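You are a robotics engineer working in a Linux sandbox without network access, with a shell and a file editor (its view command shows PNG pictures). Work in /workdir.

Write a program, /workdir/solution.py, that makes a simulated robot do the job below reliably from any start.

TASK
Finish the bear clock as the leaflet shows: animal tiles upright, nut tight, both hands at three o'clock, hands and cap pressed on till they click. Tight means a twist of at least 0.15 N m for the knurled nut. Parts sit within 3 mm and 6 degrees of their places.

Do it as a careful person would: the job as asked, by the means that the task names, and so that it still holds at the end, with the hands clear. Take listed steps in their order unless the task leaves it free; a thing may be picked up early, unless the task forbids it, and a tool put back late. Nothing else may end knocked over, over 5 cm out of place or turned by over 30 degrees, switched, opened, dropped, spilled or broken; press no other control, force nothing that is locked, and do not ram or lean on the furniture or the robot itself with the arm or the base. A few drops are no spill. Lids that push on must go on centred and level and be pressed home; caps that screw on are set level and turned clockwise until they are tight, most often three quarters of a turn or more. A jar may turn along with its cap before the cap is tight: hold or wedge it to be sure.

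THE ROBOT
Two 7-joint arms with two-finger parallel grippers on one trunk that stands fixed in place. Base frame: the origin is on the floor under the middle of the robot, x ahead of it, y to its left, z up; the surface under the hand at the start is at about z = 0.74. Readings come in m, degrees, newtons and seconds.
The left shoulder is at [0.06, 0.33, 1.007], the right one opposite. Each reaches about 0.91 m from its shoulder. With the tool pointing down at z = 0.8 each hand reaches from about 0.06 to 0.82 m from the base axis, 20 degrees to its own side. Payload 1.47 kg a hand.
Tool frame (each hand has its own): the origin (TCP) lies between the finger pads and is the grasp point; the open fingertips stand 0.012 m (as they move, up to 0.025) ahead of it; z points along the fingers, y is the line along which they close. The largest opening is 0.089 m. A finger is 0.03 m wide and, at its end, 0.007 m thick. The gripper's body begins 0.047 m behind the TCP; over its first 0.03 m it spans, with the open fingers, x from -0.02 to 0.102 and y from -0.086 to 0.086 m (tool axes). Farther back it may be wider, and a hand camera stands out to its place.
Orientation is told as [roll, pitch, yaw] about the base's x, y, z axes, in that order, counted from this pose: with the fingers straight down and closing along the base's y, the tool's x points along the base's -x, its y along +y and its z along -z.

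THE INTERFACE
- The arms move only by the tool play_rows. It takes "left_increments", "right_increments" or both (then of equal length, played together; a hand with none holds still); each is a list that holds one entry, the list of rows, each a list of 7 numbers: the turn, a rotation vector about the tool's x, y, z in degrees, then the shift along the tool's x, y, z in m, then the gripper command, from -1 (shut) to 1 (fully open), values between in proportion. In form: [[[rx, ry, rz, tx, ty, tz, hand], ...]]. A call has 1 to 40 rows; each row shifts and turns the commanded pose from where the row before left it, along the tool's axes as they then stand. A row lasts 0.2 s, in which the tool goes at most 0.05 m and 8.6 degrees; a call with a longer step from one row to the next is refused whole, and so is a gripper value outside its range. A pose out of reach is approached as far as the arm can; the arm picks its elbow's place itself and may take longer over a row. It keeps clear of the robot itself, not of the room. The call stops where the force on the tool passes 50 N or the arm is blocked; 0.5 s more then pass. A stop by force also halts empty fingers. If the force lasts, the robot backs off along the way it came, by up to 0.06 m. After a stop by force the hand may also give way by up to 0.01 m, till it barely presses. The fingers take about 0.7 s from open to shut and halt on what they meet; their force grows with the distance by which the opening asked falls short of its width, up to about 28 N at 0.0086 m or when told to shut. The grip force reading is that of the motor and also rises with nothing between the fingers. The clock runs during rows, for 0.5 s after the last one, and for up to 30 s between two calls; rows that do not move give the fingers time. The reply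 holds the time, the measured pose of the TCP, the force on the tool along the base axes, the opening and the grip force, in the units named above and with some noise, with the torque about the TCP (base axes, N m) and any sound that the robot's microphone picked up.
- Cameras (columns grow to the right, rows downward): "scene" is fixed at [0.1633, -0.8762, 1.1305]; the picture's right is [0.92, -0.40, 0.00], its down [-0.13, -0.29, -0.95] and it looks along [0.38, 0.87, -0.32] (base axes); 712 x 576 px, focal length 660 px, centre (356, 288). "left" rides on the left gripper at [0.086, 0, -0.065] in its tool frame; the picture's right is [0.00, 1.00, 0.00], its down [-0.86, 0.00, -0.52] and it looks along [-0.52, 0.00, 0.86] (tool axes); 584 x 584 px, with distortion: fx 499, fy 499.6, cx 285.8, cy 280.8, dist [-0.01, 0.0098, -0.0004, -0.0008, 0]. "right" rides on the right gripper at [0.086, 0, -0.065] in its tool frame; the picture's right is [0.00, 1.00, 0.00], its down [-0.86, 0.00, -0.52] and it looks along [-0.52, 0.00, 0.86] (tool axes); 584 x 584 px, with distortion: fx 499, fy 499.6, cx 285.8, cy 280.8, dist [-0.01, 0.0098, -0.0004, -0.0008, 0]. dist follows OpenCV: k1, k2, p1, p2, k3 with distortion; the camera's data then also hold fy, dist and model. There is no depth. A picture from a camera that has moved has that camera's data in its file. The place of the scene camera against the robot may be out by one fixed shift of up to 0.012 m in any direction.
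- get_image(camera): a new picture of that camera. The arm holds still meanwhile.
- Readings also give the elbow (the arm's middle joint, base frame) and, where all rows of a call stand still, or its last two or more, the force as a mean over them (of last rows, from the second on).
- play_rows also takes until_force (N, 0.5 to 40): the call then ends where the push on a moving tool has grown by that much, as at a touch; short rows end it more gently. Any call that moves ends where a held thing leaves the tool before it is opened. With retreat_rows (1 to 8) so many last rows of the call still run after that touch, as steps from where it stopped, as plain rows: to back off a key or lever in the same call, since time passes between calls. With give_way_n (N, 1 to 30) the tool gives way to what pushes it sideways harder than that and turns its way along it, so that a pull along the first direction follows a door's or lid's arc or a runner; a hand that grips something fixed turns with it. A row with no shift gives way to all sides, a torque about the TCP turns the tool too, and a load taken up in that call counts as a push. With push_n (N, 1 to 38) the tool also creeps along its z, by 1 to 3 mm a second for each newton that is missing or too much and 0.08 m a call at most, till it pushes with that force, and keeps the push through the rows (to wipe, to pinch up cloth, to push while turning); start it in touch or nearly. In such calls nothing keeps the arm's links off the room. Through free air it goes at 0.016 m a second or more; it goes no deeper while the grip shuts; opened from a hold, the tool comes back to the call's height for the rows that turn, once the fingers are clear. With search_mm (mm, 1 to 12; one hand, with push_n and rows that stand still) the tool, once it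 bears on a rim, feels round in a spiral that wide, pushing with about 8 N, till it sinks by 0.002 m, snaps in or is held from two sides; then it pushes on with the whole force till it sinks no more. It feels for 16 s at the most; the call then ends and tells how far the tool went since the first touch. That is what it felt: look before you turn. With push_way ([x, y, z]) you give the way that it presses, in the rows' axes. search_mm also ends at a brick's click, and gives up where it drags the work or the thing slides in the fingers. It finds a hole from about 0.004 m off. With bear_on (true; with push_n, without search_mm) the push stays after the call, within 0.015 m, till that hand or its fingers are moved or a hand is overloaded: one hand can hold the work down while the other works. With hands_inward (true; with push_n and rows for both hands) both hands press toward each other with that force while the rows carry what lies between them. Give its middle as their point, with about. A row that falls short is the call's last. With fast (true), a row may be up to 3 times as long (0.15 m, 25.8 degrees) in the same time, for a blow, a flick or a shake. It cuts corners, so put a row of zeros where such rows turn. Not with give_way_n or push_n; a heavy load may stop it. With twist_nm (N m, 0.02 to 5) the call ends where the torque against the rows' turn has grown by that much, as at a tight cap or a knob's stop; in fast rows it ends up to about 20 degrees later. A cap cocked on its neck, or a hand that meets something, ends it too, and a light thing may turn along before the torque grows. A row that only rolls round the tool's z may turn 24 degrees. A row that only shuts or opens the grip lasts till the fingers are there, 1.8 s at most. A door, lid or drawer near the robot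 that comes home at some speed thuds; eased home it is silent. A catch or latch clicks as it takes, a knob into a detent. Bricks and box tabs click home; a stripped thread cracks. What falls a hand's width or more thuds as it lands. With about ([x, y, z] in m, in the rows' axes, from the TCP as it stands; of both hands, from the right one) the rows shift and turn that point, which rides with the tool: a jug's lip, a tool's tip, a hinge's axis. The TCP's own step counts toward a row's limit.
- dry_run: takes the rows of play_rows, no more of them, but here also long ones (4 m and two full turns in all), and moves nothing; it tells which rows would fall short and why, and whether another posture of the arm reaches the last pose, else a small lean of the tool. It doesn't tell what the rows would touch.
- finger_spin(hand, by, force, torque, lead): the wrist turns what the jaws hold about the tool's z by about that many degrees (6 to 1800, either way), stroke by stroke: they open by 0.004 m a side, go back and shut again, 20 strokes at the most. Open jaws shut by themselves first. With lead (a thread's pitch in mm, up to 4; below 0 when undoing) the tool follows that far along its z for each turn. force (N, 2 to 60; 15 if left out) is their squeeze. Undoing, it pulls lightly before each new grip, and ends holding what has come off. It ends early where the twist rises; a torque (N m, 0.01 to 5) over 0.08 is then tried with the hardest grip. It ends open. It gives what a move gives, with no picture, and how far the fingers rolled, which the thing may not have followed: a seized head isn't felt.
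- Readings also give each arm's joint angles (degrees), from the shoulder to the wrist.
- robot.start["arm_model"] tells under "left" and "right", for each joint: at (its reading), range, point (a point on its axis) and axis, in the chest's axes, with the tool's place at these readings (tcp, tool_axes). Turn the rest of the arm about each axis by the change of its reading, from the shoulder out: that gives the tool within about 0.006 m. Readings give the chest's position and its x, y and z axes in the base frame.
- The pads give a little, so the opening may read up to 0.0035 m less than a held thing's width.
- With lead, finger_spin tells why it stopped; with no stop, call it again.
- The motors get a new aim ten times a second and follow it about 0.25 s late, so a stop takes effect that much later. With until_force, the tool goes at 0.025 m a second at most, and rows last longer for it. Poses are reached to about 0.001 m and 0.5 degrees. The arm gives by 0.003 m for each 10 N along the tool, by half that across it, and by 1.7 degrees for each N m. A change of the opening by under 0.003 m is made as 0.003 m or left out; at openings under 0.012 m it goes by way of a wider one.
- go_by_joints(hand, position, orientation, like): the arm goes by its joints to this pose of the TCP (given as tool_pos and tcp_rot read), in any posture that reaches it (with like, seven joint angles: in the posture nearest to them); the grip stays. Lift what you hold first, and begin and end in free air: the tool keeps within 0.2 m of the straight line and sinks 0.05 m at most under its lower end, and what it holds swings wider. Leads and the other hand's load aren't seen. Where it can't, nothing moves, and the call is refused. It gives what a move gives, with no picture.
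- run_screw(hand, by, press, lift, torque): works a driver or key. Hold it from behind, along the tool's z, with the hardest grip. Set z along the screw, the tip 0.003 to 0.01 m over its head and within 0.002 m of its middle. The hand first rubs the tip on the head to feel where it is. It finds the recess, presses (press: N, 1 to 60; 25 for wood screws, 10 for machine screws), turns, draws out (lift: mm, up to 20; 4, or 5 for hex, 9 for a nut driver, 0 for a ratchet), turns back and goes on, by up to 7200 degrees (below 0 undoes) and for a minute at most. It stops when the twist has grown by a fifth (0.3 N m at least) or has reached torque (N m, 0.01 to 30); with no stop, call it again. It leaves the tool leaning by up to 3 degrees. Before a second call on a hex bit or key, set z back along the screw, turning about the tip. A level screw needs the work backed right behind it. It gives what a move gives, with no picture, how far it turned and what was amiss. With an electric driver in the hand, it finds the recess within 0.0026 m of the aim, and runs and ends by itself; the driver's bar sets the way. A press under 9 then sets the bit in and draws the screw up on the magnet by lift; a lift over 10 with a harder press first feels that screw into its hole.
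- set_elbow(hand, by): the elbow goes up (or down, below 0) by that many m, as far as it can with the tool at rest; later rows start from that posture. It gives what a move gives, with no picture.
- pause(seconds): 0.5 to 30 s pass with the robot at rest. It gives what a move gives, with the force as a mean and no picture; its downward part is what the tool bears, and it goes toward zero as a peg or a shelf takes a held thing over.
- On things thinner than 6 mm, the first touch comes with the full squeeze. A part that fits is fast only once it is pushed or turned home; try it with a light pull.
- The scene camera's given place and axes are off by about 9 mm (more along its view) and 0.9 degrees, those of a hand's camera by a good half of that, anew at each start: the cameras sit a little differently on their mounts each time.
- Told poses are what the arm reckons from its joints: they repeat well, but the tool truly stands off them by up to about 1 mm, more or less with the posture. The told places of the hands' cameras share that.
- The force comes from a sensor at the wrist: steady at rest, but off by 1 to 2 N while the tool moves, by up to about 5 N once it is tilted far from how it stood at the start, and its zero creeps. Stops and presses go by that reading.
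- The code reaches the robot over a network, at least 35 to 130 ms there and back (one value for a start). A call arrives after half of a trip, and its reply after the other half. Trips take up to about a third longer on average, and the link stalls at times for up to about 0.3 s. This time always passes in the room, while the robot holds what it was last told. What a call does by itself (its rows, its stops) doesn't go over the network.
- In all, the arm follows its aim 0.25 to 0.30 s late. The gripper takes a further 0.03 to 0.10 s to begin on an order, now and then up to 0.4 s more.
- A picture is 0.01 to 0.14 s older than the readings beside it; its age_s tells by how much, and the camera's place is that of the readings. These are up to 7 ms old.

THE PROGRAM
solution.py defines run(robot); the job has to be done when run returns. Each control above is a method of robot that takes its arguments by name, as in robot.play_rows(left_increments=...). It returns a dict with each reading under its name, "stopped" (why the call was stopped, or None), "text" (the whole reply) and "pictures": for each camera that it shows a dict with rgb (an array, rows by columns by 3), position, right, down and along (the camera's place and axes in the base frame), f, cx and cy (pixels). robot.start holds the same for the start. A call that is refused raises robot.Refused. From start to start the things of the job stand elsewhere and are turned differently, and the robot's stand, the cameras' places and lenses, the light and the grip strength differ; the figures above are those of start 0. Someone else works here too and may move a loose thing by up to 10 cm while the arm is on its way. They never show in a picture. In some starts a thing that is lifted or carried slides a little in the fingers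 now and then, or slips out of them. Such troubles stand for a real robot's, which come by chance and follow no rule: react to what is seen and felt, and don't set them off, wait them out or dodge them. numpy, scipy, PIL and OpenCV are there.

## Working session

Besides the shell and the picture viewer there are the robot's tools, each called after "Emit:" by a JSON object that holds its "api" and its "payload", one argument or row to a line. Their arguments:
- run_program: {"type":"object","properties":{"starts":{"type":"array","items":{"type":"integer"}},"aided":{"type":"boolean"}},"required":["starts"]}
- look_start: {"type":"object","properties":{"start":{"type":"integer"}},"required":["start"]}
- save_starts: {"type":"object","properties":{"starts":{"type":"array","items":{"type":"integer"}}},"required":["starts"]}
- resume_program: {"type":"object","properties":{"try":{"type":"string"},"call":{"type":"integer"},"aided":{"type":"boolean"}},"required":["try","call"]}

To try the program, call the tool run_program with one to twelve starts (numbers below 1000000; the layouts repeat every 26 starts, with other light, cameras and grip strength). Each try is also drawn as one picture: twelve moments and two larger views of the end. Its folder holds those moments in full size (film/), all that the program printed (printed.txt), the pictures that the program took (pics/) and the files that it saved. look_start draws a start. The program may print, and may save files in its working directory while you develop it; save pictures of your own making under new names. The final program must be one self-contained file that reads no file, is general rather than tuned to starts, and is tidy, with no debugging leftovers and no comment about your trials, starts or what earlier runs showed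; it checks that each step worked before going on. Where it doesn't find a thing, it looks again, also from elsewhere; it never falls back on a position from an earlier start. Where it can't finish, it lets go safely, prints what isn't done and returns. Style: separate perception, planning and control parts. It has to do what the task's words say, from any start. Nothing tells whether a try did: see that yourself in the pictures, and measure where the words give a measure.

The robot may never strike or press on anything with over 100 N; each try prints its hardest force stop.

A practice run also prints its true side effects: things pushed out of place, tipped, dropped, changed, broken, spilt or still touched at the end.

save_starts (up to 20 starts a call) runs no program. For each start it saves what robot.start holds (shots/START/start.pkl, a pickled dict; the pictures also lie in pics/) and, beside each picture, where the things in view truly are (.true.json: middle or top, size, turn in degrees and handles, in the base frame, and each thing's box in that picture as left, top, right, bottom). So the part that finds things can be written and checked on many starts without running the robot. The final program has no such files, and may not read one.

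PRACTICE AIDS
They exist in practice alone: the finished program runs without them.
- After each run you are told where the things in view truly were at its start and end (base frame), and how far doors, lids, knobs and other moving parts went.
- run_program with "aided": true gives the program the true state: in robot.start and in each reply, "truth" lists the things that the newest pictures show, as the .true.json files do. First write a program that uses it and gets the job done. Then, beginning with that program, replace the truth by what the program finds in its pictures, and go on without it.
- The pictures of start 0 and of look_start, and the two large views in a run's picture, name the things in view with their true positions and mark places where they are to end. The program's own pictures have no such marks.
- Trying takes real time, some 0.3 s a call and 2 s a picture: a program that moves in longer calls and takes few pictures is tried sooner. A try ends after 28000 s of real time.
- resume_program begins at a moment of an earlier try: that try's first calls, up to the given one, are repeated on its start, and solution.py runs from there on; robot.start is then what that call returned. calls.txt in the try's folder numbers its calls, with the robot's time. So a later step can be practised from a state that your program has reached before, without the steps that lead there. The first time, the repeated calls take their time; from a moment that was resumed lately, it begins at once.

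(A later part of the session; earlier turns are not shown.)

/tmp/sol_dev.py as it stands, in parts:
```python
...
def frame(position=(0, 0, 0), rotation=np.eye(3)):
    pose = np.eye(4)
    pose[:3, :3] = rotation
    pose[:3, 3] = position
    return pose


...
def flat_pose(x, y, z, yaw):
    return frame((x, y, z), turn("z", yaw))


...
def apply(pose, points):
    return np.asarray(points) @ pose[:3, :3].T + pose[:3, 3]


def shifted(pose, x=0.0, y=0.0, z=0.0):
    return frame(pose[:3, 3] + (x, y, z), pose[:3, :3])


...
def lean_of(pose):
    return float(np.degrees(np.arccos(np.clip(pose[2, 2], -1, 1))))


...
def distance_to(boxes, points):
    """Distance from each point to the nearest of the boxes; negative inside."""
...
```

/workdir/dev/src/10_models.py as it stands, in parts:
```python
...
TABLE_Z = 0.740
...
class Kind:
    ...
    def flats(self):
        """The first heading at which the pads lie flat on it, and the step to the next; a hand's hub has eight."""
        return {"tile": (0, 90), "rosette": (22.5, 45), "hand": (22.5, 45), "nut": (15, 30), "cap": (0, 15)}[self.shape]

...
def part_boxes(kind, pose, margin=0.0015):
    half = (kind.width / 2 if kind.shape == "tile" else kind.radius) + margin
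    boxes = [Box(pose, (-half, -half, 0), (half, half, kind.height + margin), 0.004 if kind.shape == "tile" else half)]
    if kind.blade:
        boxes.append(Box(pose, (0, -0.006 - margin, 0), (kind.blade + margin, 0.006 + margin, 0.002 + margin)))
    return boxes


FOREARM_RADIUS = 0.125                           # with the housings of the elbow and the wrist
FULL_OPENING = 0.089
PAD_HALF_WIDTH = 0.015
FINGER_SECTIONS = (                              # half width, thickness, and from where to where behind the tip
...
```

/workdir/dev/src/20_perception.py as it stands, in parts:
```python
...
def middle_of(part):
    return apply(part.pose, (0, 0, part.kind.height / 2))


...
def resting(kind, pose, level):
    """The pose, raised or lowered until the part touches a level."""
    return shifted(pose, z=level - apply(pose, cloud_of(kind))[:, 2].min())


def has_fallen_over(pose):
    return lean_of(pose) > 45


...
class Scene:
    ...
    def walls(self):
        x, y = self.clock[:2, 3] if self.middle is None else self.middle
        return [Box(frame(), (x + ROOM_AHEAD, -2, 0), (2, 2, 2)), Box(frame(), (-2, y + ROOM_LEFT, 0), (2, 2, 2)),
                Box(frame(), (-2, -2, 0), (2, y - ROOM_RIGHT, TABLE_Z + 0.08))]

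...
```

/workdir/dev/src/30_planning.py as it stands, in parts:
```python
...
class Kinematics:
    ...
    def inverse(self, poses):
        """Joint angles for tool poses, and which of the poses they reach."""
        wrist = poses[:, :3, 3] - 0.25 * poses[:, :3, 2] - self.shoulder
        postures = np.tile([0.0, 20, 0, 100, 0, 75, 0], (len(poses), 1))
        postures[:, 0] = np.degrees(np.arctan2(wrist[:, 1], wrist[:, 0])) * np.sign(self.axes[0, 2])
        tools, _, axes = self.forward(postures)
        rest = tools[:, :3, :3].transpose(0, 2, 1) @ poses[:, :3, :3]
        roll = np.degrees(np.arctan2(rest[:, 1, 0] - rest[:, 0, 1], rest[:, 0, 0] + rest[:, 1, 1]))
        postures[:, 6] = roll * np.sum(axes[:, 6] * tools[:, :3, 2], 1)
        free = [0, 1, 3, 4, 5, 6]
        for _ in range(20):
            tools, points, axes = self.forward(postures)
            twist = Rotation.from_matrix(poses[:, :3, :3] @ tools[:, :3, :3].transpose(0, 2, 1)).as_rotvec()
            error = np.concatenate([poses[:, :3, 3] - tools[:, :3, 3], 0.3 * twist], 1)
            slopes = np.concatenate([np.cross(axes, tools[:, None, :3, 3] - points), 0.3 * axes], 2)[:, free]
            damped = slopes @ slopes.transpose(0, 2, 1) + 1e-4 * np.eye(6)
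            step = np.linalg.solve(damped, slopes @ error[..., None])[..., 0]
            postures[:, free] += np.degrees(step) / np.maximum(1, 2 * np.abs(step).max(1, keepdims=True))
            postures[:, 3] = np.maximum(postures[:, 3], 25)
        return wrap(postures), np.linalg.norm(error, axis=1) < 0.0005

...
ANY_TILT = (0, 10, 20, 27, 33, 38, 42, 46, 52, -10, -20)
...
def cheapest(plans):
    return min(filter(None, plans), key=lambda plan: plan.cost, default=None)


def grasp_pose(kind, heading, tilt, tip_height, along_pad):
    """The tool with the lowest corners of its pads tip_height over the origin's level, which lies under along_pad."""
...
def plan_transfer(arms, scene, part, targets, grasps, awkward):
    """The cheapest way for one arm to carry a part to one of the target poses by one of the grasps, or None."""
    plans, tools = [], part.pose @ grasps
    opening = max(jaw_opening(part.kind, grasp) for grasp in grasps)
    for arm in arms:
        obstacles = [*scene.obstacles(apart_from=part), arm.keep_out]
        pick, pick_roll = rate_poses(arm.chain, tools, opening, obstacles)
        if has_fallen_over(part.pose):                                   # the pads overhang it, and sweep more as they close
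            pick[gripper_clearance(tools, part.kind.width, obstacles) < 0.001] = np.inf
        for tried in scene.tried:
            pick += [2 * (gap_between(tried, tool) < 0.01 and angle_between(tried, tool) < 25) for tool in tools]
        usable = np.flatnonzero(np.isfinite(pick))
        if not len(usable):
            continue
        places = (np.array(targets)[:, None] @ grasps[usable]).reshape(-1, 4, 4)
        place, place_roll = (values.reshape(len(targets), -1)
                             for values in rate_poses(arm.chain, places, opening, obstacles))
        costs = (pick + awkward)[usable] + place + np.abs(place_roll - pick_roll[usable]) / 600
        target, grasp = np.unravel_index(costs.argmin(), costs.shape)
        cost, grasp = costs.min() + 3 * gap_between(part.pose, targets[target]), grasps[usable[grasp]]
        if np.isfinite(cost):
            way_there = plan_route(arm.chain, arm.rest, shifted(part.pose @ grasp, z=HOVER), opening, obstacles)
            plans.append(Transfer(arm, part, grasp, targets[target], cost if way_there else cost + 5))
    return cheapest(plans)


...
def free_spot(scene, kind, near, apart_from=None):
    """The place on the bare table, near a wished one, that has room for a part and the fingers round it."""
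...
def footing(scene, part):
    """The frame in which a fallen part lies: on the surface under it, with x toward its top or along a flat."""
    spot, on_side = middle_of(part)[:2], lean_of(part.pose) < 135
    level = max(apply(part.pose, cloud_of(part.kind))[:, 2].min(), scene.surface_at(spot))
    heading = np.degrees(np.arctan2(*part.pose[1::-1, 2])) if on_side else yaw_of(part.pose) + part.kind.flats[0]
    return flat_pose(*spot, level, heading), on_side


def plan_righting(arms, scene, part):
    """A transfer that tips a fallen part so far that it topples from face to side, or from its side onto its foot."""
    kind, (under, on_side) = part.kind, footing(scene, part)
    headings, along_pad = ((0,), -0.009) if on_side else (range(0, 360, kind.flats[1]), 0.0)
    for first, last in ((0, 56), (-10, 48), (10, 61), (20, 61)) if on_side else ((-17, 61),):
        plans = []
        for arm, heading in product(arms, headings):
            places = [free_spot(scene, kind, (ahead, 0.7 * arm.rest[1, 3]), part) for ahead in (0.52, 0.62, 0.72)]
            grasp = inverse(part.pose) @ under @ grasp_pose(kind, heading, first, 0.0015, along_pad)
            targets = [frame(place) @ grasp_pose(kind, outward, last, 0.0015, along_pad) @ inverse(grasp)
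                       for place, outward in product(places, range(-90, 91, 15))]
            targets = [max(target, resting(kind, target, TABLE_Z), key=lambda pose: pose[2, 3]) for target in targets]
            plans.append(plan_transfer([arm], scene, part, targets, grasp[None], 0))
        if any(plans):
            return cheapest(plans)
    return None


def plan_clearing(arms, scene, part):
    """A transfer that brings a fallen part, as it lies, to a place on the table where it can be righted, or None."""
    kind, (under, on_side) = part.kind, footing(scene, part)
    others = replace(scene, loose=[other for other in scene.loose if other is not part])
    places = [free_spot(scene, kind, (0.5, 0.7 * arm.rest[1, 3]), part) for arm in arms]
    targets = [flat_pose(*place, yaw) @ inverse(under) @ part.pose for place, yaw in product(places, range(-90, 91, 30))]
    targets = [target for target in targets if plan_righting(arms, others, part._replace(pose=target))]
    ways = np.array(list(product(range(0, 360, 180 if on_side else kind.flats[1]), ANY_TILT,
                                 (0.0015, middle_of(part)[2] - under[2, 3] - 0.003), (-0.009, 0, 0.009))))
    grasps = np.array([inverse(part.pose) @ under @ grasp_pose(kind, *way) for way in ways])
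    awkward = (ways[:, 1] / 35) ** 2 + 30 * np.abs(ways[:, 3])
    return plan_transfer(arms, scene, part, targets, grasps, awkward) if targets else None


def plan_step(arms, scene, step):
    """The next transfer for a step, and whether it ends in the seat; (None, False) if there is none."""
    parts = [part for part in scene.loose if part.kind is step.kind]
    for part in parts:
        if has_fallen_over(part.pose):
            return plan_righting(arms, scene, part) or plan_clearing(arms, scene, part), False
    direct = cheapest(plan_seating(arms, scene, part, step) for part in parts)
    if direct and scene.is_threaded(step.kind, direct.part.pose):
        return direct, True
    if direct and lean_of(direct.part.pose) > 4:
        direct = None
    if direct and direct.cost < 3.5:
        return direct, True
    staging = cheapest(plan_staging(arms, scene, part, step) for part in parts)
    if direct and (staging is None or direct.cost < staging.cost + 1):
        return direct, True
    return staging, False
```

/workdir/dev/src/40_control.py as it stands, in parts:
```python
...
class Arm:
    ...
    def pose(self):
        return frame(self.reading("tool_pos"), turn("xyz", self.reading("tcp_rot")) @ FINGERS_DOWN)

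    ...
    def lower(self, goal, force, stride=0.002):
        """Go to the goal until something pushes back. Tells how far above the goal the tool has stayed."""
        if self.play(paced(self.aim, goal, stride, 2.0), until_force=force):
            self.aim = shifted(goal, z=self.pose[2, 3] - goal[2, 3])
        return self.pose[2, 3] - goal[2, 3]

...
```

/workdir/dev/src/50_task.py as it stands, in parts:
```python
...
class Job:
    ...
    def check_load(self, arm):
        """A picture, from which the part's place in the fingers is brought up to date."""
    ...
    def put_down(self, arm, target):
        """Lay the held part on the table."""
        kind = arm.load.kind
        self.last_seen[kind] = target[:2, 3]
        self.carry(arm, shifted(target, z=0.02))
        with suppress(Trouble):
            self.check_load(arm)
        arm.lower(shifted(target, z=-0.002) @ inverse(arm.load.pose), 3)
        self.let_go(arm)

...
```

```bash
cd /workdir; cat dev/src/20_perception.py | sed -n 1,420p
```

```text
# ======================================================================================
# Perception
# ======================================================================================

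Sighting = namedtuple("Sighting", "kind pose quality")
Matches = namedtuple("Matches", "points normals pixels weights")


class View:
    """One picture of a hand camera, with the camera's pose and what blocks its sight."""

    def __init__(self, picture, mount, tool, opening):
        self.rgb = np.asarray(picture["rgb"], np.float32)
        self.told = camera_pose(picture)
        self.pose = self.told @ mount
        self.tool = tool
        self.fingers = finger_boxes(tool, opening)
        self.focal = np.array([picture["f"], picture.get("fy", picture["f"])], float)
        self.centre = np.array([picture["cx"], picture["cy"]], float)
        self.distortion = np.array(picture.get("dist", np.zeros(5)), float)

    @property
    def eye(self):
        return self.pose[:3, 3]

    def project(self, points):
        local = (points - self.eye) @ self.pose[:3, :3]
        depth = np.maximum(local[..., 2], 1e-3)
        x, y = np.clip(local[..., 0] / depth, -2, 2), np.clip(local[..., 1] / depth, -2, 2)
        k1, k2, p1, p2, k3 = self.distortion
        r2 = np.minimum(x * x + y * y, 1.5)
        radial = 1 + r2 * (k1 + r2 * (k2 + r2 * k3))
        return self.centre + self.focal * np.stack([x * radial + 2 * p1 * x * y + p2 * (r2 + 2 * x * x),
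                                                    y * radial + 2 * p2 * x * y + p1 * (r2 + 2 * y * y)], -1)

    def sees(self, points, blockers=(), border=4):
        pixels = self.project(points)
        inside = ((pixels > border) & (pixels < np.array(self.rgb.shape[1::-1]) - 1 - border)).all(-1)
        return inside & ~hidden_by([*self.fingers, *blockers], self.eye, points)

    def colours_at(self, points):
        return sample(self.rgb, self.project(points))

    def pixels_per_metre(self, point):
        return self.focal[0] / max((point - self.eye) @ self.pose[:3, 2], 0.02)

    def trace(self, contour, pose):
        """Pixels of a contour and its outward normals in the picture."""
        pixels = self.project(apply(pose, contour.points))
        along = unit(self.project(apply(pose, contour.points + 1e-4 * contour.tangents)) - pixels)
        return pixels, np.stack([-along[:, 1], along[:, 0]], 1)


def camera_pose(picture):
    axes = np.array([picture["right"], picture["down"], picture["along"]], float).T
    return frame(picture["position"], Rotation.from_matrix(axes).as_matrix())


def sample(image, pixels):
    """Interpolated values of an image at an array of pixels."""
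    shape = pixels.shape[:-1]
    flat = pixels.reshape(-1, 2).astype(np.float32)
    count = len(flat)
    flat = np.concatenate([flat, np.zeros((-count % 512 + 512, 2), np.float32)]).reshape(-1, 512, 2)
    values = cv2.remap(image, flat, None, cv2.INTER_LINEAR, borderMode=cv2.BORDER_REPLICATE)
    return values.reshape(-1, *image.shape[2:])[:count].reshape(*shape, *image.shape[2:])


def log_colour(rgb):
    return np.log(np.asarray(rgb, np.float32) + 8)


def chroma(logs):
    return np.stack([logs[..., 0] - logs[..., 1], logs[..., 2] - logs[..., 1]], -1)


# ---- Fitting a model's edges to a picture ---------------------------------------------

def match_edges(view, contour, pose, reach, blockers=()):
    """For each visible contour point, the clearest edge within `reach` pixels along its normal."""
    contour = selected(contour, view.sees(apply(pose, contour.points), blockers))
    pixels, normals = view.trace(contour, pose)
    steps = np.arange(-2 * (int(reach) + 3), 2 * (int(reach) + 3) + 1) / 2
    line = pixels[:, None] + normals[:, None] * steps[:, None]
    aside = (normals[:, ::-1] * (1, -1))[:, None]
    profile = sum(sample(view.rgb, line + k * aside) for k in (-1, 0, 1)) / 3
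    slope = np.linalg.norm(gaussian_filter1d(profile, 1.6, axis=1, order=1), axis=2)
    contrast = slope / (gaussian_filter1d(profile.mean(2), 4, axis=1) + 25)
    peaks = np.zeros_like(slope)
    peaks[:, 1:-1] = (slope[:, 1:-1] >= slope[:, :-2]) & (slope[:, 1:-1] > slope[:, 2:])
    merit = peaks * np.sqrt(contrast) * np.exp(-0.5 * (steps / reach) ** 2) * (np.abs(steps) <= reach + 0.5)
    best = np.clip(merit.argmax(1), 1, len(steps) - 2)
    rows = np.arange(len(best))
    before, top, after = slope[rows, best - 1], slope[rows, best], slope[rows, best + 1]
    offset = steps[best] + 0.25 * (before - after) / np.minimum(before - 2 * top + after, -1e-6)
    weights = np.clip((contrast[rows, best] - 0.008) / 0.025, 0, 1) * (merit[rows, best] > 0)
    return Matches(contour.points, normals, pixels + normals * np.clip(offset, -reach - 1, reach + 1)[:, None], weights)


def align(view, guess, match, spread, reaches, axes=np.eye(4)):
    """The pose near `guess` that best explains the matches, and the share of them that agree with it.

    `spread` tells how far the guess may be off: three shifts (mm) and three turns (degrees), along
    and about `axes`, which are given in the thing's own frame.
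    """
    spread = np.concatenate([MM * np.array(spread[:3]), np.radians(spread[3:])])
    pivot, back, delta = guess @ axes, inverse(axes), np.zeros(6)
    for reach in reaches:
        found = match(pivot @ nudge(delta) @ back, reach)
        if len(found.points) < 12:
            return guess, 0.0

        def misfit(d):
            return ((view.project(apply(pivot @ nudge(d) @ back, found.points)) - found.pixels) * found.normals).sum(1)

        error = misfit(delta)
        slopes = np.stack([(misfit(delta + 1e-5 * axis) - error) / 1e-5 for axis in np.eye(6)], 1)
        for _ in range(5):
            weighted = slopes.T * (found.weights / (1 + (error / (0.5 * reach)) ** 2) ** 2)
            step = -np.linalg.solve(weighted @ slopes + np.diag(spread ** -2), weighted @ error + delta / spread ** 2)
            delta = delta + step
            error = error + slopes @ step
    return pivot @ nudge(delta) @ back, float(np.mean(np.minimum(found.weights, 1) * (np.abs(error) < 1.0)))


# ---- The clock ------------------------------------------------------------------------

def spot_clock(view):
    """Rough pose of the clock from its wooden ring and pale dial, or None. Its 12 is the far numeral."""
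    cell = 0.002
    xy = grid(np.arange(0.25, 1.05, cell), np.arange(-0.45, 0.45, cell))
    points = at_height(xy, TABLE_Z + CLOCK_HEIGHT)
    tint = chroma(log_colour(view.colours_at(points)))
    seen = view.sees(points)
    tint -= np.median(tint[seen & (np.linalg.norm(tint, axis=-1) < 0.25)], 0)
    wood = (((tint[..., 0] > 0.12) & (tint[..., 1] < -0.10)) * 2.0 - 1) * seen
    radius = np.linalg.norm(grid(*[np.arange(-75, 76) * cell] * 2), axis=-1)
    pattern = np.select([radius < DIAL_RADIUS, radius < CLOCK_RADIUS, radius < 0.15], [-1.0, 1.0, -1.0])
    score = cv2.filter2D(wood, -1, pattern / np.abs(pattern).sum(), borderType=cv2.BORDER_CONSTANT)
    if score.max() < 0.5:
        return None
    centre = points[np.unravel_index(score.argmax(), score.shape)]
    poses = [flat_pose(*centre, yaw) for yaw in np.arange(-15, 15, 0.5)]
    ink = at_height((NUMERALS[:, None] + circle(0.0025, 8)).reshape(-1, 2), 0)
    return min(poses, key=lambda pose: log_colour(view.colours_at(apply(pose, ink))).mean())


def match_numerals(view, pose, blockers):
    """The centre of the ink of each numeral that is wholly in sight."""
    patch = grid(*[np.arange(-0.0125, 0.0126, 0.0003)] * 2).reshape(-1, 2)
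    patch = patch[np.linalg.norm(patch, axis=1) < 0.0125]
    rim = np.linalg.norm(patch, axis=1) > 0.0115
    basis = at_height(patch, 1.0)
    points, pixels = [], []
    for centre in at_height(NUMERALS, DIAL_HEIGHT):
        area = apply(pose, centre + at_height(patch, 0))
        if not view.sees(area[rim][::8], blockers, border=1).all():
            continue
        grey = view.colours_at(area).mean(1)
        paper = grey > 0.85 * np.percentile(grey, 70)
        grey = grey / (basis @ np.linalg.lstsq(basis[paper], grey[paper], rcond=None)[0])
        ink = np.clip(0.85 - grey, 0, None)
        if grey[rim].min() > 0.75 and ink.mean() > 0.01:
            points += [centre] * 2
            pixels += [view.project(ink @ area / ink.sum())] * 2
    count = len(points)
    return Matches(np.reshape(points, (-1, 3)), np.tile(np.eye(2), (count // 2, 1)), np.reshape(pixels, (-1, 2)),
                   np.full(count, 12.0))


def clock_contour():
    square = np.array([(1, -1), (1, 1), (-1, 1), (-1, -1)]) * POCKET_HALF
    pockets = [flat_contour(pocket_centre(hour) + square, 0, 24) for hour in range(12)]
    return joined(flat_contour(circle(DIAL_RADIUS, 360), DIAL_HEIGHT, 120), *pockets)


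CLOCK_CONTOUR = clock_contour()


def fit_clock(view, guess, blockers, rough=False):
    """The clock's exact pose in this view, or None. `rough` allows for a poor guess and camera pose."""
    scale = view.pixels_per_metre(guess[:3, 3]) * MM

    def match(pose, reach):
        edges = match_edges(view, CLOCK_CONTOUR, pose, reach, blockers)
        return Matches(*map(np.concatenate, zip(edges, match_numerals(view, pose, blockers))))

    if rough:
        guess, _ = align(view, guess, lambda pose, reach: match_edges(
            view, selected(CLOCK_CONTOUR, slice(120)), pose, reach, blockers),
            (8, 8, 4, 0.3, 0.3, 1), (10 * scale, 5 * scale))
        pose, quality = align(view, guess, match, (4, 4, 5, 1, 1, 2), (4 * scale, 2 * scale, 3, 2, 1.5))
    else:
        pose, quality = align(view, guess, match, (1.5, 1.5, 0.7, 0.1, 0.1, 0.3), (2 * scale, 3, 1.5))
    return pose if quality > (0.45 if rough else 0.68) else None


def calibrate(shots):
    """How the camera sits on its mount, and the clock's pose, from (told camera pose, clock in the camera) pairs."""
    probe = at_height(circle(0.1, 4), 0)

    def unpack(x):
        return nudge(x[:6]), flat_pose(x[6], x[7], x[8], np.degrees(x[9]))

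    def misfit(x):
        mount, clock = unpack(x)
        errors = [apply(told @ mount @ seen, probe) - apply(clock, probe) for told, seen in shots]
        priors = [x[:3] / 0.005, x[3:6] / 0.01, [(x[8] - TABLE_Z - CLOCK_HEIGHT) / 0.0003]]
        return np.concatenate([np.ravel(errors) / 0.0004, *priors])

    first = shots[0][0] @ shots[0][1]
    result = least_squares(misfit, np.r_[np.zeros(6), first[:3, 3], np.radians(yaw_of(first))], x_scale=1e-3)
    return (*unpack(result.x), float(np.abs(result.fun[:-7]).max() * 0.0004))


# ---- The leaflet ----------------------------------------------------------------------

def find_leaflet(views, clock):
    """The leaflet's pose from the line on the table where its bright, warm paper begins, or None."""
    cell, band = 0.002, 3
    ahead, aside = np.arange(0.06, 0.34, cell), np.arange(-0.38, 0.38, cell)
    table = apply(clock, at_height(grid(ahead, aside), -CLOCK_HEIGHT))
    blockers = [Box(clock, (-0.135, -0.135, -CLOCK_HEIGHT), (0.135, 0.135, 0.002))]
    total, count = np.zeros((2, *table.shape[:2]), np.float32)
    for view in views:
        paper = cv2.blur(log_colour(view.colours_at(table)) @ np.float32([1.5, 0.5, -1]), (3, 3))
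        seen = view.sees(table, blockers)
        seen &= np.roll(seen, band, 0) & np.roll(seen, -band, 0)
        total += np.clip((np.roll(paper, -band, 0) - np.roll(paper, band, 0) - 0.08) / 0.2, 0, 1) * seen
        count += seen
    edge = np.where(count > 0, total / np.maximum(count, 1) - 0.4, 0).astype(np.float32)
    lines = np.array(list(product(np.arange(0.12, 0.28, cell), np.arange(-15, 15.1, 0.5))))
    rows = (lines[:, :1] - np.tan(np.radians(lines[:, 1:])) * aside - ahead[0]) / cell
    along = sample(edge, np.stack(np.broadcast_arrays(np.arange(len(aside)), rows), -1))
    scores = cv2.blur(along, (int(2 * LEAFLET_HALF_WIDTH / cell), 1), borderType=cv2.BORDER_CONSTANT)
    line, middle = np.unravel_index(scores.argmax(), scores.shape)
    if scores.max() < 0.15:
        return None
    return clock @ flat_pose(ahead[0] + cell * (rows[line, middle] - 1), aside[middle], -CLOCK_HEIGHT, lines[line, 1])


# ---- The parts ------------------------------------------------------------------------

TABLE_TINT = np.array([-0.04, 0.08], np.float32)
FACE_CELL = 0.00075
FACE_GRID = grid(*[np.arange(-18, 19) * FACE_CELL] * 2)
FACE_MASK = np.linalg.norm(FACE_GRID, axis=-1) < 0.0132


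def middle_of(part):
    return apply(part.pose, (0, 0, part.kind.height / 2))


def core_of(part):
    """Points well inside a part's body."""
    return 0.4 * middle_of(part) + 0.6 * apply(part.pose, cloud_of(part.kind))


def overlap(one, other):
    return np.linalg.norm(middle_of(one) - middle_of(other)) < 0.013


def lies_on_table(pose):
    return abs(pose[2, 3] - TABLE_Z) < 0.002 and lean_of(pose) < 4


def resting(kind, pose, level):
    """The pose, raised or lowered until the part touches a level."""
    return shifted(pose, z=level - apply(pose, cloud_of(kind))[:, 2].min())


def has_fallen_over(pose):
    return lean_of(pose) > 45


def nearest_twin(kind, pose, reference):
    """The same resting pose of a symmetric part, told with the turn nearest to the reference's."""
    off = yaw_of(inverse(reference) @ pose)
    return pose @ flat_pose(0, 0, 0, (wrap(off, kind.symmetry) if kind.symmetry else 0) - off)


def toward_eye(view, point, z):
    """The point at height z on the line of sight through a point."""
    return point + (view.eye - point) * (z - point[..., 2:]) / (view.eye[2] - point[..., 2:])


def likeness(tint, kind, least=0.2):
    """From 0 to 1, how well tints (taken against the table's) agree with a kind's colour."""
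    own = chroma(log_colour(kind.colour)) - TABLE_TINT
    along = tint @ own / (own @ own)
    aside = np.abs(tint @ (own[::-1] * (1, -1))) / (own @ own)
    return np.clip((along - least - 1.5 * aside) / 0.25, 0, 1).astype(np.float32)


def normalised(patches):
    """Face patches as unit vectors, without their mean colour and the slope of the light."""
    basis = np.linalg.qr(at_height(FACE_GRID[FACE_MASK], 1.0))[0].astype(np.float32)
    patches = patches - (patches @ basis) @ basis.T
    return unit(patches.reshape(len(patches), -1))


@lru_cache(None)
def face_patterns():
    """Every tile's face at every tenth degree: the labels (kind, yaw) and the normalised patches."""
    labels, patches = [], []
    for kind in TILES:
        canvas = np.full((300, 300, 3), kind.colour, np.float32)
        for mark in kind.marks:
            cv2.fillPoly(canvas, [np.round(mark_outline(mark) * 1e4 + 150).astype(np.int32)], mark[-1])
        canvas = cv2.GaussianBlur(canvas, None, 7)
        for yaw in range(0, int(kind.symmetry), 10):
            labels.append((kind, yaw))
            patches.append(log_colour(sample(canvas, FACE_GRID[FACE_MASK] @ turn("z", yaw)[:2, :2] * 1e4 + 150)).T)
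    return labels, normalised(np.array(patches))


def read_face(view, place, reach=8):
    """The tile whose face best matches the picture near a place (the pose of a foot)."""
    size = FACE_GRID.shape[0]
    xy = grid(*[np.arange(-(size // 2) - reach, size // 2 + reach + 1) * FACE_CELL] * 2)
    blur = max(0.3, 0.5 * FACE_CELL * view.pixels_per_metre(place[:3, 3]))
    pixels = view.project(apply(place, at_height(xy, MARK_HEIGHT)))
    logs = log_colour(sample(cv2.GaussianBlur(view.rgb, None, blur), pixels))
    windows = np.lib.stride_tricks.sliding_window_view(logs, (size, size), axis=(0, 1))[..., FACE_MASK]
    labels, patterns = face_patterns()
    scores = normalised(windows.reshape(-1, *windows.shape[2:])) @ patterns.T
    spot, label = np.unravel_index(scores.argmax(), scores.shape)
    x, y = (np.array(divmod(spot, 2 * reach + 1)) - reach) * FACE_CELL
    kind, yaw = labels[label]
    return Sighting(kind, place @ flat_pose(x, y, 0, yaw), float(scores.max()))


def search_outline(view, mask, kind, place, reach, lie=None):
    """The pose near a place at which a part's outline best encloses its colour in `mask`.

    The part stands on its foot, unless `lie` gives another pose on the place. A white tile's colour tells
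    little, so the edges along its outline count as well.
    """
    period, lie = (max(kind.symmetry, 1), frame((-0.4 * kind.blade, 0, 0))) if lie is None else (180, lie)
    best = Sighting(kind, place, -1.0)
    shifts = at_height(grid(*[np.arange(-reach, reach + 1e-6, 0.0012)] * 2).reshape(-1, 2), 0)
    moved = view.project(apply(place, shifts)) - view.project(place[:3, 3])
    band = 0.0016 * view.pixels_per_metre(place[:3, 3])
    for yaw in np.arange(0, period, 4):
        pose = place @ flat_pose(0, 0, 0, yaw) @ lie
        outline, _ = part_contours(kind, apply(inverse(pose), view.eye))
        pixels, normals = view.trace(outline, pose)
        pixels = pixels + moved[:, None]
        scores = (sample(mask, pixels - band * normals) - sample(mask, pixels + band * normals)).mean(1)
        if kind.colour == WHITE:
            inner, outer = (log_colour(sample(view.rgb, pixels + side * band * normals)) for side in (-0.6, 0.6))
            scores = scores / 2 + np.minimum(np.linalg.norm(inner - outer, axis=-1) / 0.2, 1).mean(1)
        if scores.max() > best.quality:
            best = Sighting(kind, shifted(pose, *(place[:3, :3] @ shifts[scores.argmax()])), float(scores.max()))
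    return best


def fit_part(view, kind, guess, spread, reach=0.0015, axes=None):
    """A part's exact pose near a guess, with the share of its edges that were found.

    The spread is told in the base frame's axes, unless others are given.
    """
    shown = replace(kind, marks=()) if kind.marks and has_fallen_over(guess) else kind

    def match(pose, pixels):
        return match_edges(view, joined(*part_contours(shown, apply(inverse(pose), view.eye))), pose, pixels)

    axes = frame((0, 0, kind.height / 2), guess[:3, :3].T) if axes is None else axes
    first = max(2.5, reach * view.pixels_per_metre(guess[:3, 3]))
    return Sighting(kind, *align(view, guess, match, spread, np.geomspace(first, 1.5, 4), axes))


def share_in_sight(view, part):
    outline, _ = part_contours(part.kind, apply(inverse(part.pose), view.eye))
    return view.sees(apply(part.pose, outline.points)).mean()


def best_fit(view, kind, guesses, spread, **options):
    """Of the fits from several guesses, the one that most edges speak for."""
    fits = [fit_part(view, kind, guess, spread, **options) for guess in guesses]
    return max(fits, key=lambda fit: (fit.quality - 0.55) * (0.3 + share_in_sight(view, fit)))


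def fit_in_seat(view, kind, seat):
    turns = {"hand": range(-90, 91, 6), "nut": (-10, 0, 10)}.get(kind.shape, (0,))
    return best_fit(view, kind, [seat @ flat_pose(0, 0, 0, yaw) for yaw in turns], (2, 2, 2, 1, 1, 8))


RESTING = (3, 3, 0.2, 0.1, 0.1, 8)               # spread of a part that lies on a known surface
TIPPED = (3, 3, 0.5, 2, 2, 8)                    # of one that has fallen over there
ASLANT = (4, 4, 4, 8, 8, 8)                      # of one that may lie anyhow
NEARBY = ((0, 0), *circle(0.0025, 6))            # shifts that allow for the two arms' seeing things a little apart


def peaks_of(image, size, least):
    smooth = cv2.GaussianBlur(cv2.blur(image, (size, size)), None, 2)
    spots = np.argwhere((smooth >= cv2.dilate(smooth, np.ones((size, size)))) & (smooth > least))
    kept = []
    for spot in spots:
        if all(np.linalg.norm(spot - other) > size for other in kept):
            kept.append(spot)
    return [tuple(spot) for spot in kept]


def find_parts(view, xs, ys, free):
    """All parts that lie on the table within the ranges xs, ys. `free` tells which points show bare table."""
    cell = 0.0015
    points = at_height(grid(np.arange(*xs, cell), np.arange(*ys, cell)), TABLE_Z + 0.009)
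    seen = view.sees(points) & free(points)
    if seen.sum() < 400:
        return []
    logs = log_colour(cv2.GaussianBlur(view.rgb, None, 0.7))
    top = sample(logs, view.project(points))
    table = np.median(top[seen], 0)
    top = np.where(seen[..., None], top, table)
    light = cv2.medianBlur(np.clip(40 * top.mean(-1), 0, 255).astype(np.uint8), 41) / 40
    tint = chroma(top - table)
    striking = np.maximum(np.clip((np.linalg.norm(tint, axis=-1) - 0.15) / 0.1, 0, 1),
                          np.clip((top.mean(-1) - light - 0.12) / 0.15, 0, 1)).astype(np.float32)
    found = []
```

```bash
cd /workdir; cat dev/src/20_perception.py | sed -n 420,710p; cat dev/t43.py
```

```text
    found = []

    def accept(sighting):
        sighting = fit_part(view, sighting.kind, sighting.pose, RESTING)
        if sighting.quality > 0.5 and share_in_sight(view, sighting) > 0.85:
            found.append(sighting)

    def unclaimed(point):
        return not any(hidden_by(part_boxes(s.kind, s.pose), view.eye, point[None])[0] for s in found)

    for spot in peaks_of(striking, 15, 0.45):
        face = read_face(view, frame(toward_eye(view, points[spot], TABLE_Z + 0.011) * (1, 1, 0) + (0, 0, TABLE_Z)))
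        if face.quality > 0.6 and unclaimed(points[spot]):
            accept(face)
    for kind in FITTINGS:
        mask = likeness(chroma(logs - table), kind)
        size = int((0.6 * kind.blade or kind.width) / cell) | 1
        for spot in peaks_of(likeness(tint, kind), size, 0.1 if kind.blade else 0.4):
            if unclaimed(points[spot]):
                middle = toward_eye(view, points[spot], TABLE_Z + (0.003 if kind.blade else kind.height / 2))
                place = frame((*middle[:2], TABLE_Z))
                outline = search_outline(view, mask, kind, place, 0.004 + 0.25 * kind.blade)
                if outline.quality > 0.55:
                    accept(outline)
    return found


# ---- Parts that have been dropped -----------------------------------------------------

DIAL_OVER_TABLE = np.array([0.67, 0.61, 0.48], np.float32)       # the difference of their log colours


def colour_mask(view, kind, clock, bare):
    """From 0 to 1, how much each pixel has a kind's colour. `bare` are points at which the table shows."""
    logs = log_colour(cv2.GaussianBlur(view.rgb, None, 0.7))
    rim = np.round(view.project(apply(clock, at_height(circle(DIAL_RADIUS, 90), 0)))).astype(np.int32)
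    on_dial = cv2.fillPoly(np.zeros(logs.shape[:2], np.uint8), [rim], 1) > 0
    dial = np.median(logs[on_dial] if on_dial.any() else logs.reshape(-1, 3), 0)
    table = np.median(sample(logs, view.project(bare)), 0) if len(bare) > 30 else dial - DIAL_OVER_TABLE
    if kind.colour != WHITE:
        return likeness(chroma(logs - table), kind, least=0.45)
    logs -= np.where(on_dial[..., None], dial, table)
    tint, light = cv2.GaussianBlur(chroma(logs), None, 1.5), logs.mean(-1)
    paler = np.maximum(likeness(tint, kind, least=0.15), (light - 0.1) / 0.2)
    greyer = np.maximum((tint[..., 1] - 0.02) / 0.025, (-light - 0.3) / 0.2)     # a bluer top and darker sides
    return np.where(on_dial, greyer, paler).clip(0, 1) * (np.linalg.norm(tint, axis=-1) < 0.25)


def likely_places(view, mask, kind, places):
    """The few places at which the mask has a patch about as large as the part."""
    def share(*radii):
        return sample(mask, view.project(places[:, None] + at_height(circle(radii * 8, 16), kind.height / 2))).mean(1)

    inner, outer = share(0.002, 0.006), share(kind.radius + 0.008, kind.radius + 0.012)
    return [frame(places[best]) for best in np.argsort(outer - inner)[:8] if inner[best] - outer[best] > 0.15]


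def ways_to_lie(view, kind, mask, places, likely):
    """For each way in which a part may lie: its spread, and the poses that are worth a try.

    Faces are looked for at all the places, outlines at the likely ones.
    """
    def clearest(hints, count):
        return sorted((hint for hint in hints if hint.kind is kind), key=lambda hint: -hint.quality)[:count]

    if kind.shape == "tile":
        hints = clearest([read_face(view, frame(place)) for place in places], 2)
    else:
        hints = clearest([search_outline(view, mask, kind, place, 0.006 + 0.25 * kind.blade) for place in likely], 2)
    yield RESTING, [hint.pose for hint in hints]
    rises, leans = (-0.005, 0, 0.006, 0.013, 0.022, 0.033, 0.044), ((0, 0), *circle(np.radians(20), 6))
    yield ASLANT, [swung(hint, toward_eye(view, middle_of(hint), middle_of(hint)[2] + rise), (*lean, 0))
                   for hint, rise, lean in product(hints, rises, leans)]
    for pitch in {"tile": (90, -90, 180), "nut": (90, -90, 180), "cap": (90, -90)}.get(kind.shape, ()):
        lie = resting(kind, frame(rotation=turn("y", pitch)) @ flat_pose(0, 0, -kind.height / 2, kind.flats[0]), 0)
        hints = clearest([search_outline(view, mask, kind, place, 0.009, lie) for place in likely], 1)
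        yield TIPPED, [swung(hint, middle_of(hint) + slide * hint.pose[:3, 2], (0, 0, yaw))
                       for hint, slide, yaw in product(hints, MM * np.arange(-4, 5, 2), np.radians((-12, 0, 12)))]


def swung(part, middle, rotation):
    """A part's pose, turned by a rotation vector about its middle and with that middle put elsewhere."""
    return nudge((*middle, *rotation)) @ shifted(part.pose, *-middle_of(part))


def agreed(views, part, spread):
    """A sighting fitted to several views in turn, with the quality that they give it together."""
    for view in views * 2:
        part = fit_part(view, part.kind, part.pose, spread)
    quality = np.mean([fit_part(view, part.kind, part.pose, (0.3, 0.3, 0.3, 1, 1, 1)).quality for view in views])
    return part._replace(quality=quality - (0.06 if spread is ASLANT else 0))


# ---- A part in the fingers ------------------------------------------------------------

def fit_held(view, kind, held):
    """Where a part is in the fingers, given where it was. Between the pads it can only slide, pitch and spin."""
    across = unit(inverse(held)[:3, 1] * (1, 1, 0))
    axes = frame((0, 0, kind.height / 2), np.array([np.cross(across, (0, 0, 1)), across, (0, 0, 1)]).T)
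    spin = {"nut": 4, "hand": 2}.get(kind.shape, 1)
    best = fit_part(view, kind, view.tool @ held, (1.0, 0.6, 0.5, 0.3, 1.5, spin), axes=axes)
    if best.quality < 0.75:
        starts = [view.tool @ shifted(held, x=slide, z=slide) @ axes @ frame(rotation=turn("y", pitch)) @ inverse(axes)
                  for slide in np.arange(-0.0075, 0.008, 0.0015) for pitch in (-16, 0, 16)]
        slid = best_fit(view, kind, starts, (4, 0.6, 4, 0.3, 8, spin), axes=axes)
        slid = fit_part(view, kind, slid.pose, (2, 0.6, 2, 0.3, 3, spin), axes=axes)
        best = slid if slid.quality > best.quality + 0.25 else best
    return best._replace(pose=inverse(view.tool) @ best.pose)


# ---- What is known of the table -------------------------------------------------------

@dataclass
class Scene:
    clock: np.ndarray
    middle: np.ndarray = None                    # where the clock stood at first; the room is told from there
    leaflet: np.ndarray = None
    loose: list = field(default_factory=list)    # sightings of the parts that lie about
    done: list = field(default_factory=list)     # steps whose part is in its place
    tried: list = field(default_factory=list)    # tool poses of grasps that have failed

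    def walls(self):
        x, y = self.clock[:2, 3] if self.middle is None else self.middle
        return [Box(frame(), (x + ROOM_AHEAD, -2, 0), (2, 2, 2)), Box(frame(), (-2, y + ROOM_LEFT, 0), (2, 2, 2)),
                Box(frame(), (-2, -2, 0), (2, y - ROOM_RIGHT, TABLE_Z + 0.08))]

    def leaflet_box(self):
        """The leaflet or, until it is found, all the space in which it may stand."""
        half = LEAFLET_HALF_WIDTH if self.leaflet is not None else 0.31
        foot = self.leaflet if self.leaflet is not None else frame((*self.clock[:2, 3] + (0.14, 0), TABLE_Z))
        sheet = foot @ frame(rotation=turn("y", np.degrees(np.arctan(LEAFLET_SLOPE))))
        return Box(sheet, (-0.003, -half, 0), (0.2, half, LEAFLET_HEIGHT * np.hypot(1, LEAFLET_SLOPE)))

    def clock_body(self):
        ears = [cylinder(self.clock @ frame((*ear, 0)), EAR_RADIUS, -CLOCK_HEIGHT, 0) for ear in EARS]
        return [cylinder(self.clock, CLOCK_RADIUS, -CLOCK_HEIGHT, 0), *ears]

    def on_clock(self, margin=0.0015):
        parts = [box for step in self.done for box in part_boxes(step.kind, self.clock @ step.seat, margin)]
        return [cylinder(self.clock, 0.003 + margin, 0, SPINDLE_HEIGHT), *parts]

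    def obstacles(self, apart_from=None):
        """All that an arm could run into; the table comes first."""
        parts = [box for part in self.loose if part is not apart_from for box in part_boxes(part.kind, part.pose, 0)]
        return [Box(frame(), (-2, -2, 0), (2, 2, TABLE_Z)), *self.walls(), self.leaflet_box(),
                *self.clock_body(), *self.on_clock(0), *parts]

    def surface_at(self, xy):
        """The height of the clock's top where it stands, and the table's elsewhere."""
        return np.where(distance_to(self.clock_body(), at_height(xy, TABLE_Z + 0.01)) < 0, self.clock[2, 3], TABLE_Z)

    def lacking(self, kind):
        """How many parts of a kind are neither in their places nor known to lie about."""
        needed = sum(step.kind is kind for step in LEAFLET_STEPS)
        return needed - sum(known.kind is kind for known in self.done + self.loose)

    def is_threaded(self, kind, pose):
        """Whether a part at this pose has the spindle in its hole."""
        below_tip = pose[2, 3] < self.clock[2, 3] + SPINDLE_HEIGHT
        return kind.shape != "tile" and below_tip and gap_between(pose, self.clock) < 0.004

    def shows_table(self, view, points):
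        leaflet = [] if self.leaflet is None else [self.leaflet_box()]
        solid = [*self.walls(), *leaflet, *self.clock_body()]
        return ((distance_to(solid, points) > 0.003) & ~hidden_by(leaflet, view.eye, points)
                & (distance_to(solid, toward_eye(view, points, self.clock[2, 3])) > 0.002))

    def note_clock(self, view, guess=None, blockers=()):
        """Bring the clock's pose up to date from a picture. Returns its pose as this picture has it, or None."""
        guess, blockers = self.clock if guess is None else guess, [*self.on_clock(), *blockers]

        def level(pose):
            return flat_pose(*pose[:2, 3], self.clock[2, 3], yaw_of(pose))

        def starts():
            yield from (shifted(guess, *offset) for offset in (*NEARBY, *circle(0.005, 12)))
            rough = fit_clock(view, guess, blockers, rough=True)
            if rough is not None:
                yield level(rough)

        for start in starts():
            clock = fit_clock(view, start, blockers)
            if clock is not None:
                self.clock = level(clock)
                return clock
        return None

    def note_parts(self, view):
        """Bring the list of the parts on the table up to date from a picture. Strays stay as they are listed."""
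        x, y = self.middle
        strays = [part for part in self.loose if not lies_on_table(part.pose)]
        found = find_parts(view, (x - ROOM_BEHIND, x + ROOM_AHEAD), (y - ROOM_RIGHT, y + ROOM_LEFT),
                           lambda points: self.shows_table(view, points))
        found = strays + [new for new in found if not any(overlap(new, stray) for stray in strays)]
        for old in self.loose:
            if any(overlap(old, new) for new in found):
                continue
            around = apply(old.pose, at_height(circle(old.kind.radius + 0.004, 12), 0.005))
            in_sight = view.sees(around).all() and self.shows_table(view, around).all()
            if in_sight and view.pixels_per_metre(around[0]) > 1200:
                old = fit_part(view, old.kind, old.pose, RESTING)
                if old.quality < 0.5:
                    continue
            found.append(old)
        self.loose = found

    def stray_fits(self, view, kind, near, reach):
        """The best fit, with its spread, for each way in which a part may lie within reach of a spot."""
        spots = (near + grid(*[np.arange(-0.14, 0.141, 0.01)] * 2)).reshape(-1, 2)
        places = at_height(spots, self.surface_at(spots))
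        places = places[view.sees(places + (0, 0, 0.01), border=25) & (spots[:, 0] > self.middle[0] - ROOM_BEHIND)]
        bare = places[self.shows_table(view, places)]
        known = [(step.kind, self.clock @ step.seat) for step in self.done]
        known += [part[:2] for part in self.loose if part.quality > 0.75]
        alike = [box for other, pose in known if other.colour == kind.colour or pose[2, 3] < TABLE_Z + 0.01
                 for box in part_boxes(other, pose)]
        solid = [box for other, pose in known if "tile" in (kind.shape, other.shape) for box in part_boxes(other, pose, 0)]
        free = distance_to([*self.walls(), self.leaflet_box(), *alike], places + (0, 0, 0.005)) > 0.006
        places = places[free & (np.abs(places[:, :2] - near).max(1) < reach)]
        if not len(places):
            return []
        mask = colour_mask(view, kind, self.clock, bare)
        level = distance_to(solid if kind.shape == "tile" else [], places + (0, 0, 0.005)) > 0.003
        fits = [(best_fit(view, kind, guesses, spread, reach=0.002), spread) for spread, guesses
                in ways_to_lie(view, kind, mask, places, likely_places(view, mask, kind, places[level])) if guesses]
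        return [(fit, spread) for fit, spread in fits
                if distance_to(alike, middle_of(fit)[None])[0] > 0.002 and distance_to(solid, core_of(fit)).min() > 0]

    def suspect(self, view, kind, near):
        """A sighting of a missing part that calls for a closer look, or None."""
        if kind in (NUT, CAP):                                           # one view cannot tell whether these stand
            seen = [part for part in self.loose if part.kind is kind]
            self.loose = [part for part in self.loose if part.kind is not kind]
            if seen:
                return max(seen, key=lambda part: part.quality)
        fits = self.stray_fits(view, kind, near, 0.15) if self.lacking(kind) > 0 else []
        return max((fit for fit, _ in fits if fit.quality > 0.45), key=lambda fit: fit.quality, default=None)

    def note_stray(self, views, suspect):
        """List a suspected part, lying in the way that fits all the views best."""
        fits = [agreed(views, *fit) for view in views
                for fit in self.stray_fits(view, suspect.kind, middle_of(suspect)[:2], 0.015 + suspect.kind.blade)]
        best = max(fits, key=lambda fit: fit.quality, default=None)
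        if best and best.quality > 0.5:
            self.loose = [part for part in self.loose if part.quality > 0.75 or not overlap(part, best)] + [best]

    def claim(self, view, part):
        """Strike a part off the loose ones, and tell its exact pose from a close picture."""
        flat = lies_on_table(part.pose)
        self.loose = [other for other in self.loose if other is not part]
        if flat:
            self.note_parts(view)
        seen = [other for other in self.loose if other.kind is part.kind and gap_between(other.pose, part.pose) < 0.005]
        fit = seen[0] if seen else best_fit(view, part.kind, [shifted(part.pose, *shift) for shift in NEARBY], RESTING)
        pose = nearest_twin(part.kind, fit.pose, part.pose)
        if fit.quality < 0.5 or angle_between(pose, part.pose) > 10:
            raise Trouble("it no longer lies as it did")
        self.loose = [other for other in self.loose if not any(other is same for same in seen)]
        return flat_pose(*pose[:2, 3], TABLE_Z, yaw_of(pose)) if flat else pose

    def is_seated(self, view, kind, seat, degrees):
        """Whether a picture shows a part in its seat, which is given in the clock's frame."""
        clock = self.note_clock(view, blockers=part_boxes(kind, self.clock @ seat))
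        if clock is None:
            return False
        seat = clock @ seat
        part = fit_in_seat(view, kind, seat)
        off = inverse(seat) @ part.pose
        turned = 0 if kind in (NUT, CAP) else abs(yaw_of(off))
        sure = part.quality > (0.65 if kind.blade else 0.5) and share_in_sight(view, part) > 0.75
        return sure and np.linalg.norm(off[:3, 3]) < 0.0025 and turned < degrees and lean_of(off) < 5

    def has_turned(self, view, kind, seat):
        """Whether a picture shows a hand's blade pointing off its way. The fingertips may hide the hub."""
        seat = self.clock @ seat
        part = fit_in_seat(view, kind, seat)
        return part.quality > 0.6 and share_in_sight(view, part) > 0.6 and abs(yaw_of(inverse(seat) @ part.pose)) > 4

    def shows_face(self, view, step):
        """Whether a picture of the whole clock shows a step's tile upright in its pocket."""
        seat = self.clock @ step.seat
        face = read_face(view, seat)
        turned = abs(wrap(yaw_of(face.pose) - yaw_of(seat), step.kind.symmetry))
        return face.kind is step.kind and face.quality > 0.6 and gap_between(face.pose, seat) < 0.004 and turned < 15


from t42 import *
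from collections import Counter
if sys.argv[1]=='0':
  for run,arms,sc,part in cases():
    t=time.time(); p=S.plan_clearing(arms,sc,part); print(run,p and (p.arm.name,round(p.cost,1),(p.part.pose@p.grasp)[:3,2],p.target[:3,3]),f'{time.time()-t:.1f}s')
rng=np.random.default_rng(int(sys.argv[1])); cnt=Counter()
for n in range(int(sys.argv[2])):
    s=rng.integers(26); arms,sc=setup(s); k=rng.integers(2,14); st=S.LEAFLET_STEPS[k]
    for e in S.LEAFLET_STEPS[:k]:
        c=[p for p in sc.loose if p.kind is e.kind]
        if c: sc.loose=[p for p in sc.loose if p is not c[0]]
        sc.done.append(e)
    sc.loose=[p for p in sc.loose if p.kind is not st.kind]; kind=st.kind
    where=rng.choice(['dial','ring','table']); pitch=rng.choice([90,90,180])
    for _ in range(500):
        a=rng.uniform(0,7); r={'dial':rng.uniform(.03,.08),'ring':rng.uniform(.08,.125),'table':rng.uniform(.155,.3)}[where]
        xy=sc.clock[:2,3]+r*np.array((np.cos(a),np.sin(a)))
        lie=S.frame(rotation=S.turn('y',pitch))@S.flat_pose(0,0,-.007,0)
        pose=S.resting(kind,S.flat_pose(*xy,0,rng.uniform(0,360))@lie,float(sc.surface_at(xy)))
        if S.distance_to(sc.obstacles(),S.apply(S.shifted(pose,z=.001),S.cloud_of(kind))).min()>0.0005: break
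    part=S.Sighting(kind,pose,1); sc.loose.append(part)
    r='right' if S.plan_righting(arms,sc,part) else 'clear' if S.plan_clearing(arms,sc,part) else 'NONE'
    cnt[where,int(pitch),r]+=1
print(sorted((f'{a} {b} {c}',n) for (a,b,c),n in cnt.items()))
```

```bash
cd /workdir; cp -r dev/src dev/src_bak9; (OMP_NUM_THREADS=1 python dev/t43.py 5 60 > out/t43_before.txt 2>&1); cat out/t43_before.txt
python - <<'EOF'
import re
p='dev/src/30_planning.py'; s=open(p).read()
old=s[s.index("def plan_righting"):s.index("def plan_step")]
new='''def plan_righting(arms, scene, part):
    """A transfer that tips a fallen part so far that it topples from face to side, or from its side onto its foot."""
    kind, (under, on_side) = part.kind, footing(scene, part)
    headings, along_pad = ((0,), -0.009) if on_side else (range(0, 360, kind.flats[1]), 0.0)
    for first, last in ((0, 56), (-10, 48), (10, 61), (20, 61)) if on_side else ((-17, 61),):
        plans = []
        for arm, heading in product(arms, headings):
            places = [free_spot(scene, kind, (ahead, 0.7 * arm.rest[1, 3]), part) for ahead in (0.52, 0.62, 0.72)]
            grasp = inverse(part.pose) @ under @ grasp_pose(kind, heading, first, 0.0015, along_pad)
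            tools = [frame(place) @ grasp_pose(kind, outward, last, 0.0015, along_pad)
                     for place, outward in product(places, range(-90, 91, 15))]
            targets = [tool @ inverse(grasp) for tool in tools if leaves_elbow_room(scene, tool)]
            targets = [max(target, resting(kind, target, TABLE_Z), key=lambda pose: pose[2, 3]) for target in targets]
            plans.append(plan_transfer([arm], scene, part, targets, grasp[None], 0))
        if any(plans):
            return cheapest(plans)
    return None


def plan_clearing(arms, scene, part):
    """A transfer that brings a fallen part, as it lies, to a place on the table where it can be righted, or None."""
    kind, (under, on_side) = part.kind, footing(scene, part)
    others = replace(scene, loose=[other for other in scene.loose if other is not part])
    places = [free_spot(scene, kind, (0.5, 0.7 * arm.rest[1, 3]), part) for arm in arms]
    lie = inverse(under) @ part.pose
    targets = [flat_pose(*place, yaw) @ lie for place, yaw in product(places, range(-90, 91, 30))]
    targets = [target for target in targets if plan_righting(arms, others, part._replace(pose=target))]
    ways = np.array(list(product(range(0, 360, 180 if on_side else kind.flats[1]), ANY_TILT,
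                                 (0.0015, middle_of(part)[2] - under[2, 3] - 0.003), (-0.009, 0, 0.009))))
    grasps = np.array([inverse(part.pose) @ under @ grasp_pose(kind, *way) for way in ways])
    awkward = (ways[:, 1] / 35) ** 2 + 30 * np.abs(ways[:, 3])
    return plan_transfer(arms, scene, part, targets, grasps, awkward)


'''
s=s.replace(old,new)
s=s.replace('''def plan_righting(arms''','''def leaves_elbow_room(scene, tool):
    """Whether the wrist keeps well off the walls. With the tool laid far over, the arm swings its elbow out."""
    return distance_to(scene.walls(), apply(tool, [WRIST]))[0] > FOREARM_RADIUS + 0.09


def plan_righting(arms''')
s=s.replace('''        if has_fallen_over(part.pose):                                   # the pads overhang it, and sweep more as they close
''','''        if has_fallen_over(part.pose):                                   # the pads overhang it as they close
''')
s=s.replace("        if not len(usable):\n","        if not len(usable) or not targets:\n")
s=s.replace("wrist = poses[:, :3, 3] - 0.25 * poses[:, :3, 2] - self.shoulder","wrist = poses[:, :3, 3] + poses[:, :3, :3] @ WRIST - self.shoulder")
open(p,'w').write(s)
p='dev/src/10_models.py'; s=open(p).read()
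s=s.replace("FULL_OPENING = 0.089\n","WRIST = np.array([0, 0, -0.25])                  # in the tool's frame\nFULL_OPENING = 0.089\n")
open(p,'w').write(s)
p='dev/src/20_perception.py'; s=open(p).read()
s=s.replace('''        solid = [box for other, pose in known if "tile" in (kind.shape, other.shape) for box in part_boxes(other, pose, 0)]
''','''        solid = [box for other, pose in known if "tile" in (kind.shape, other.shape)
                 for box in part_boxes(other, pose, 0)]
''')
open(p,'w').write(s)
p='dev/src/50_task.py'; s=open(p).read()
s=s.replace('''        with suppress(Trouble):
            self.check_load(arm)
        arm.lower(shifted(target, z=-0.002)''','''        if lean_of(target) < 10:                                         # a fallen part's outline can be read two ways
            with suppress(Trouble):
                self.check_load(arm)
        arm.lower(shifted(target, z=-0.002)''')
open(p,'w').write(s)
EOF
(OMP_NUM_THREADS=1 python dev/t43.py 5 60 > out/t43_after.txt 2>&1); cat out/t43_after.txt; awk 'length>120{print FILENAME": "FNR}' dev/src/*.py
```

```text
[('dial 180 right', 9), ('dial 90 clear', 6), ('dial 90 right', 9), ('ring 180 clear', 1), ('ring 180 right', 4), ('ring 90 clear', 2), ('ring 90 right', 10), ('table 180 clear', 1), ('table 180 right', 8), ('table 90 clear', 2), ('table 90 right', 8)]
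[('dial 180 right', 9), ('dial 90 clear', 6), ('dial 90 right', 9), ('ring 180 clear', 1), ('ring 180 right', 4), ('ring 90 clear', 2), ('ring 90 right', 10), ('table 180 clear', 1), ('table 180 right', 8), ('table 90 clear', 2), ('table 90 right', 8)]
```

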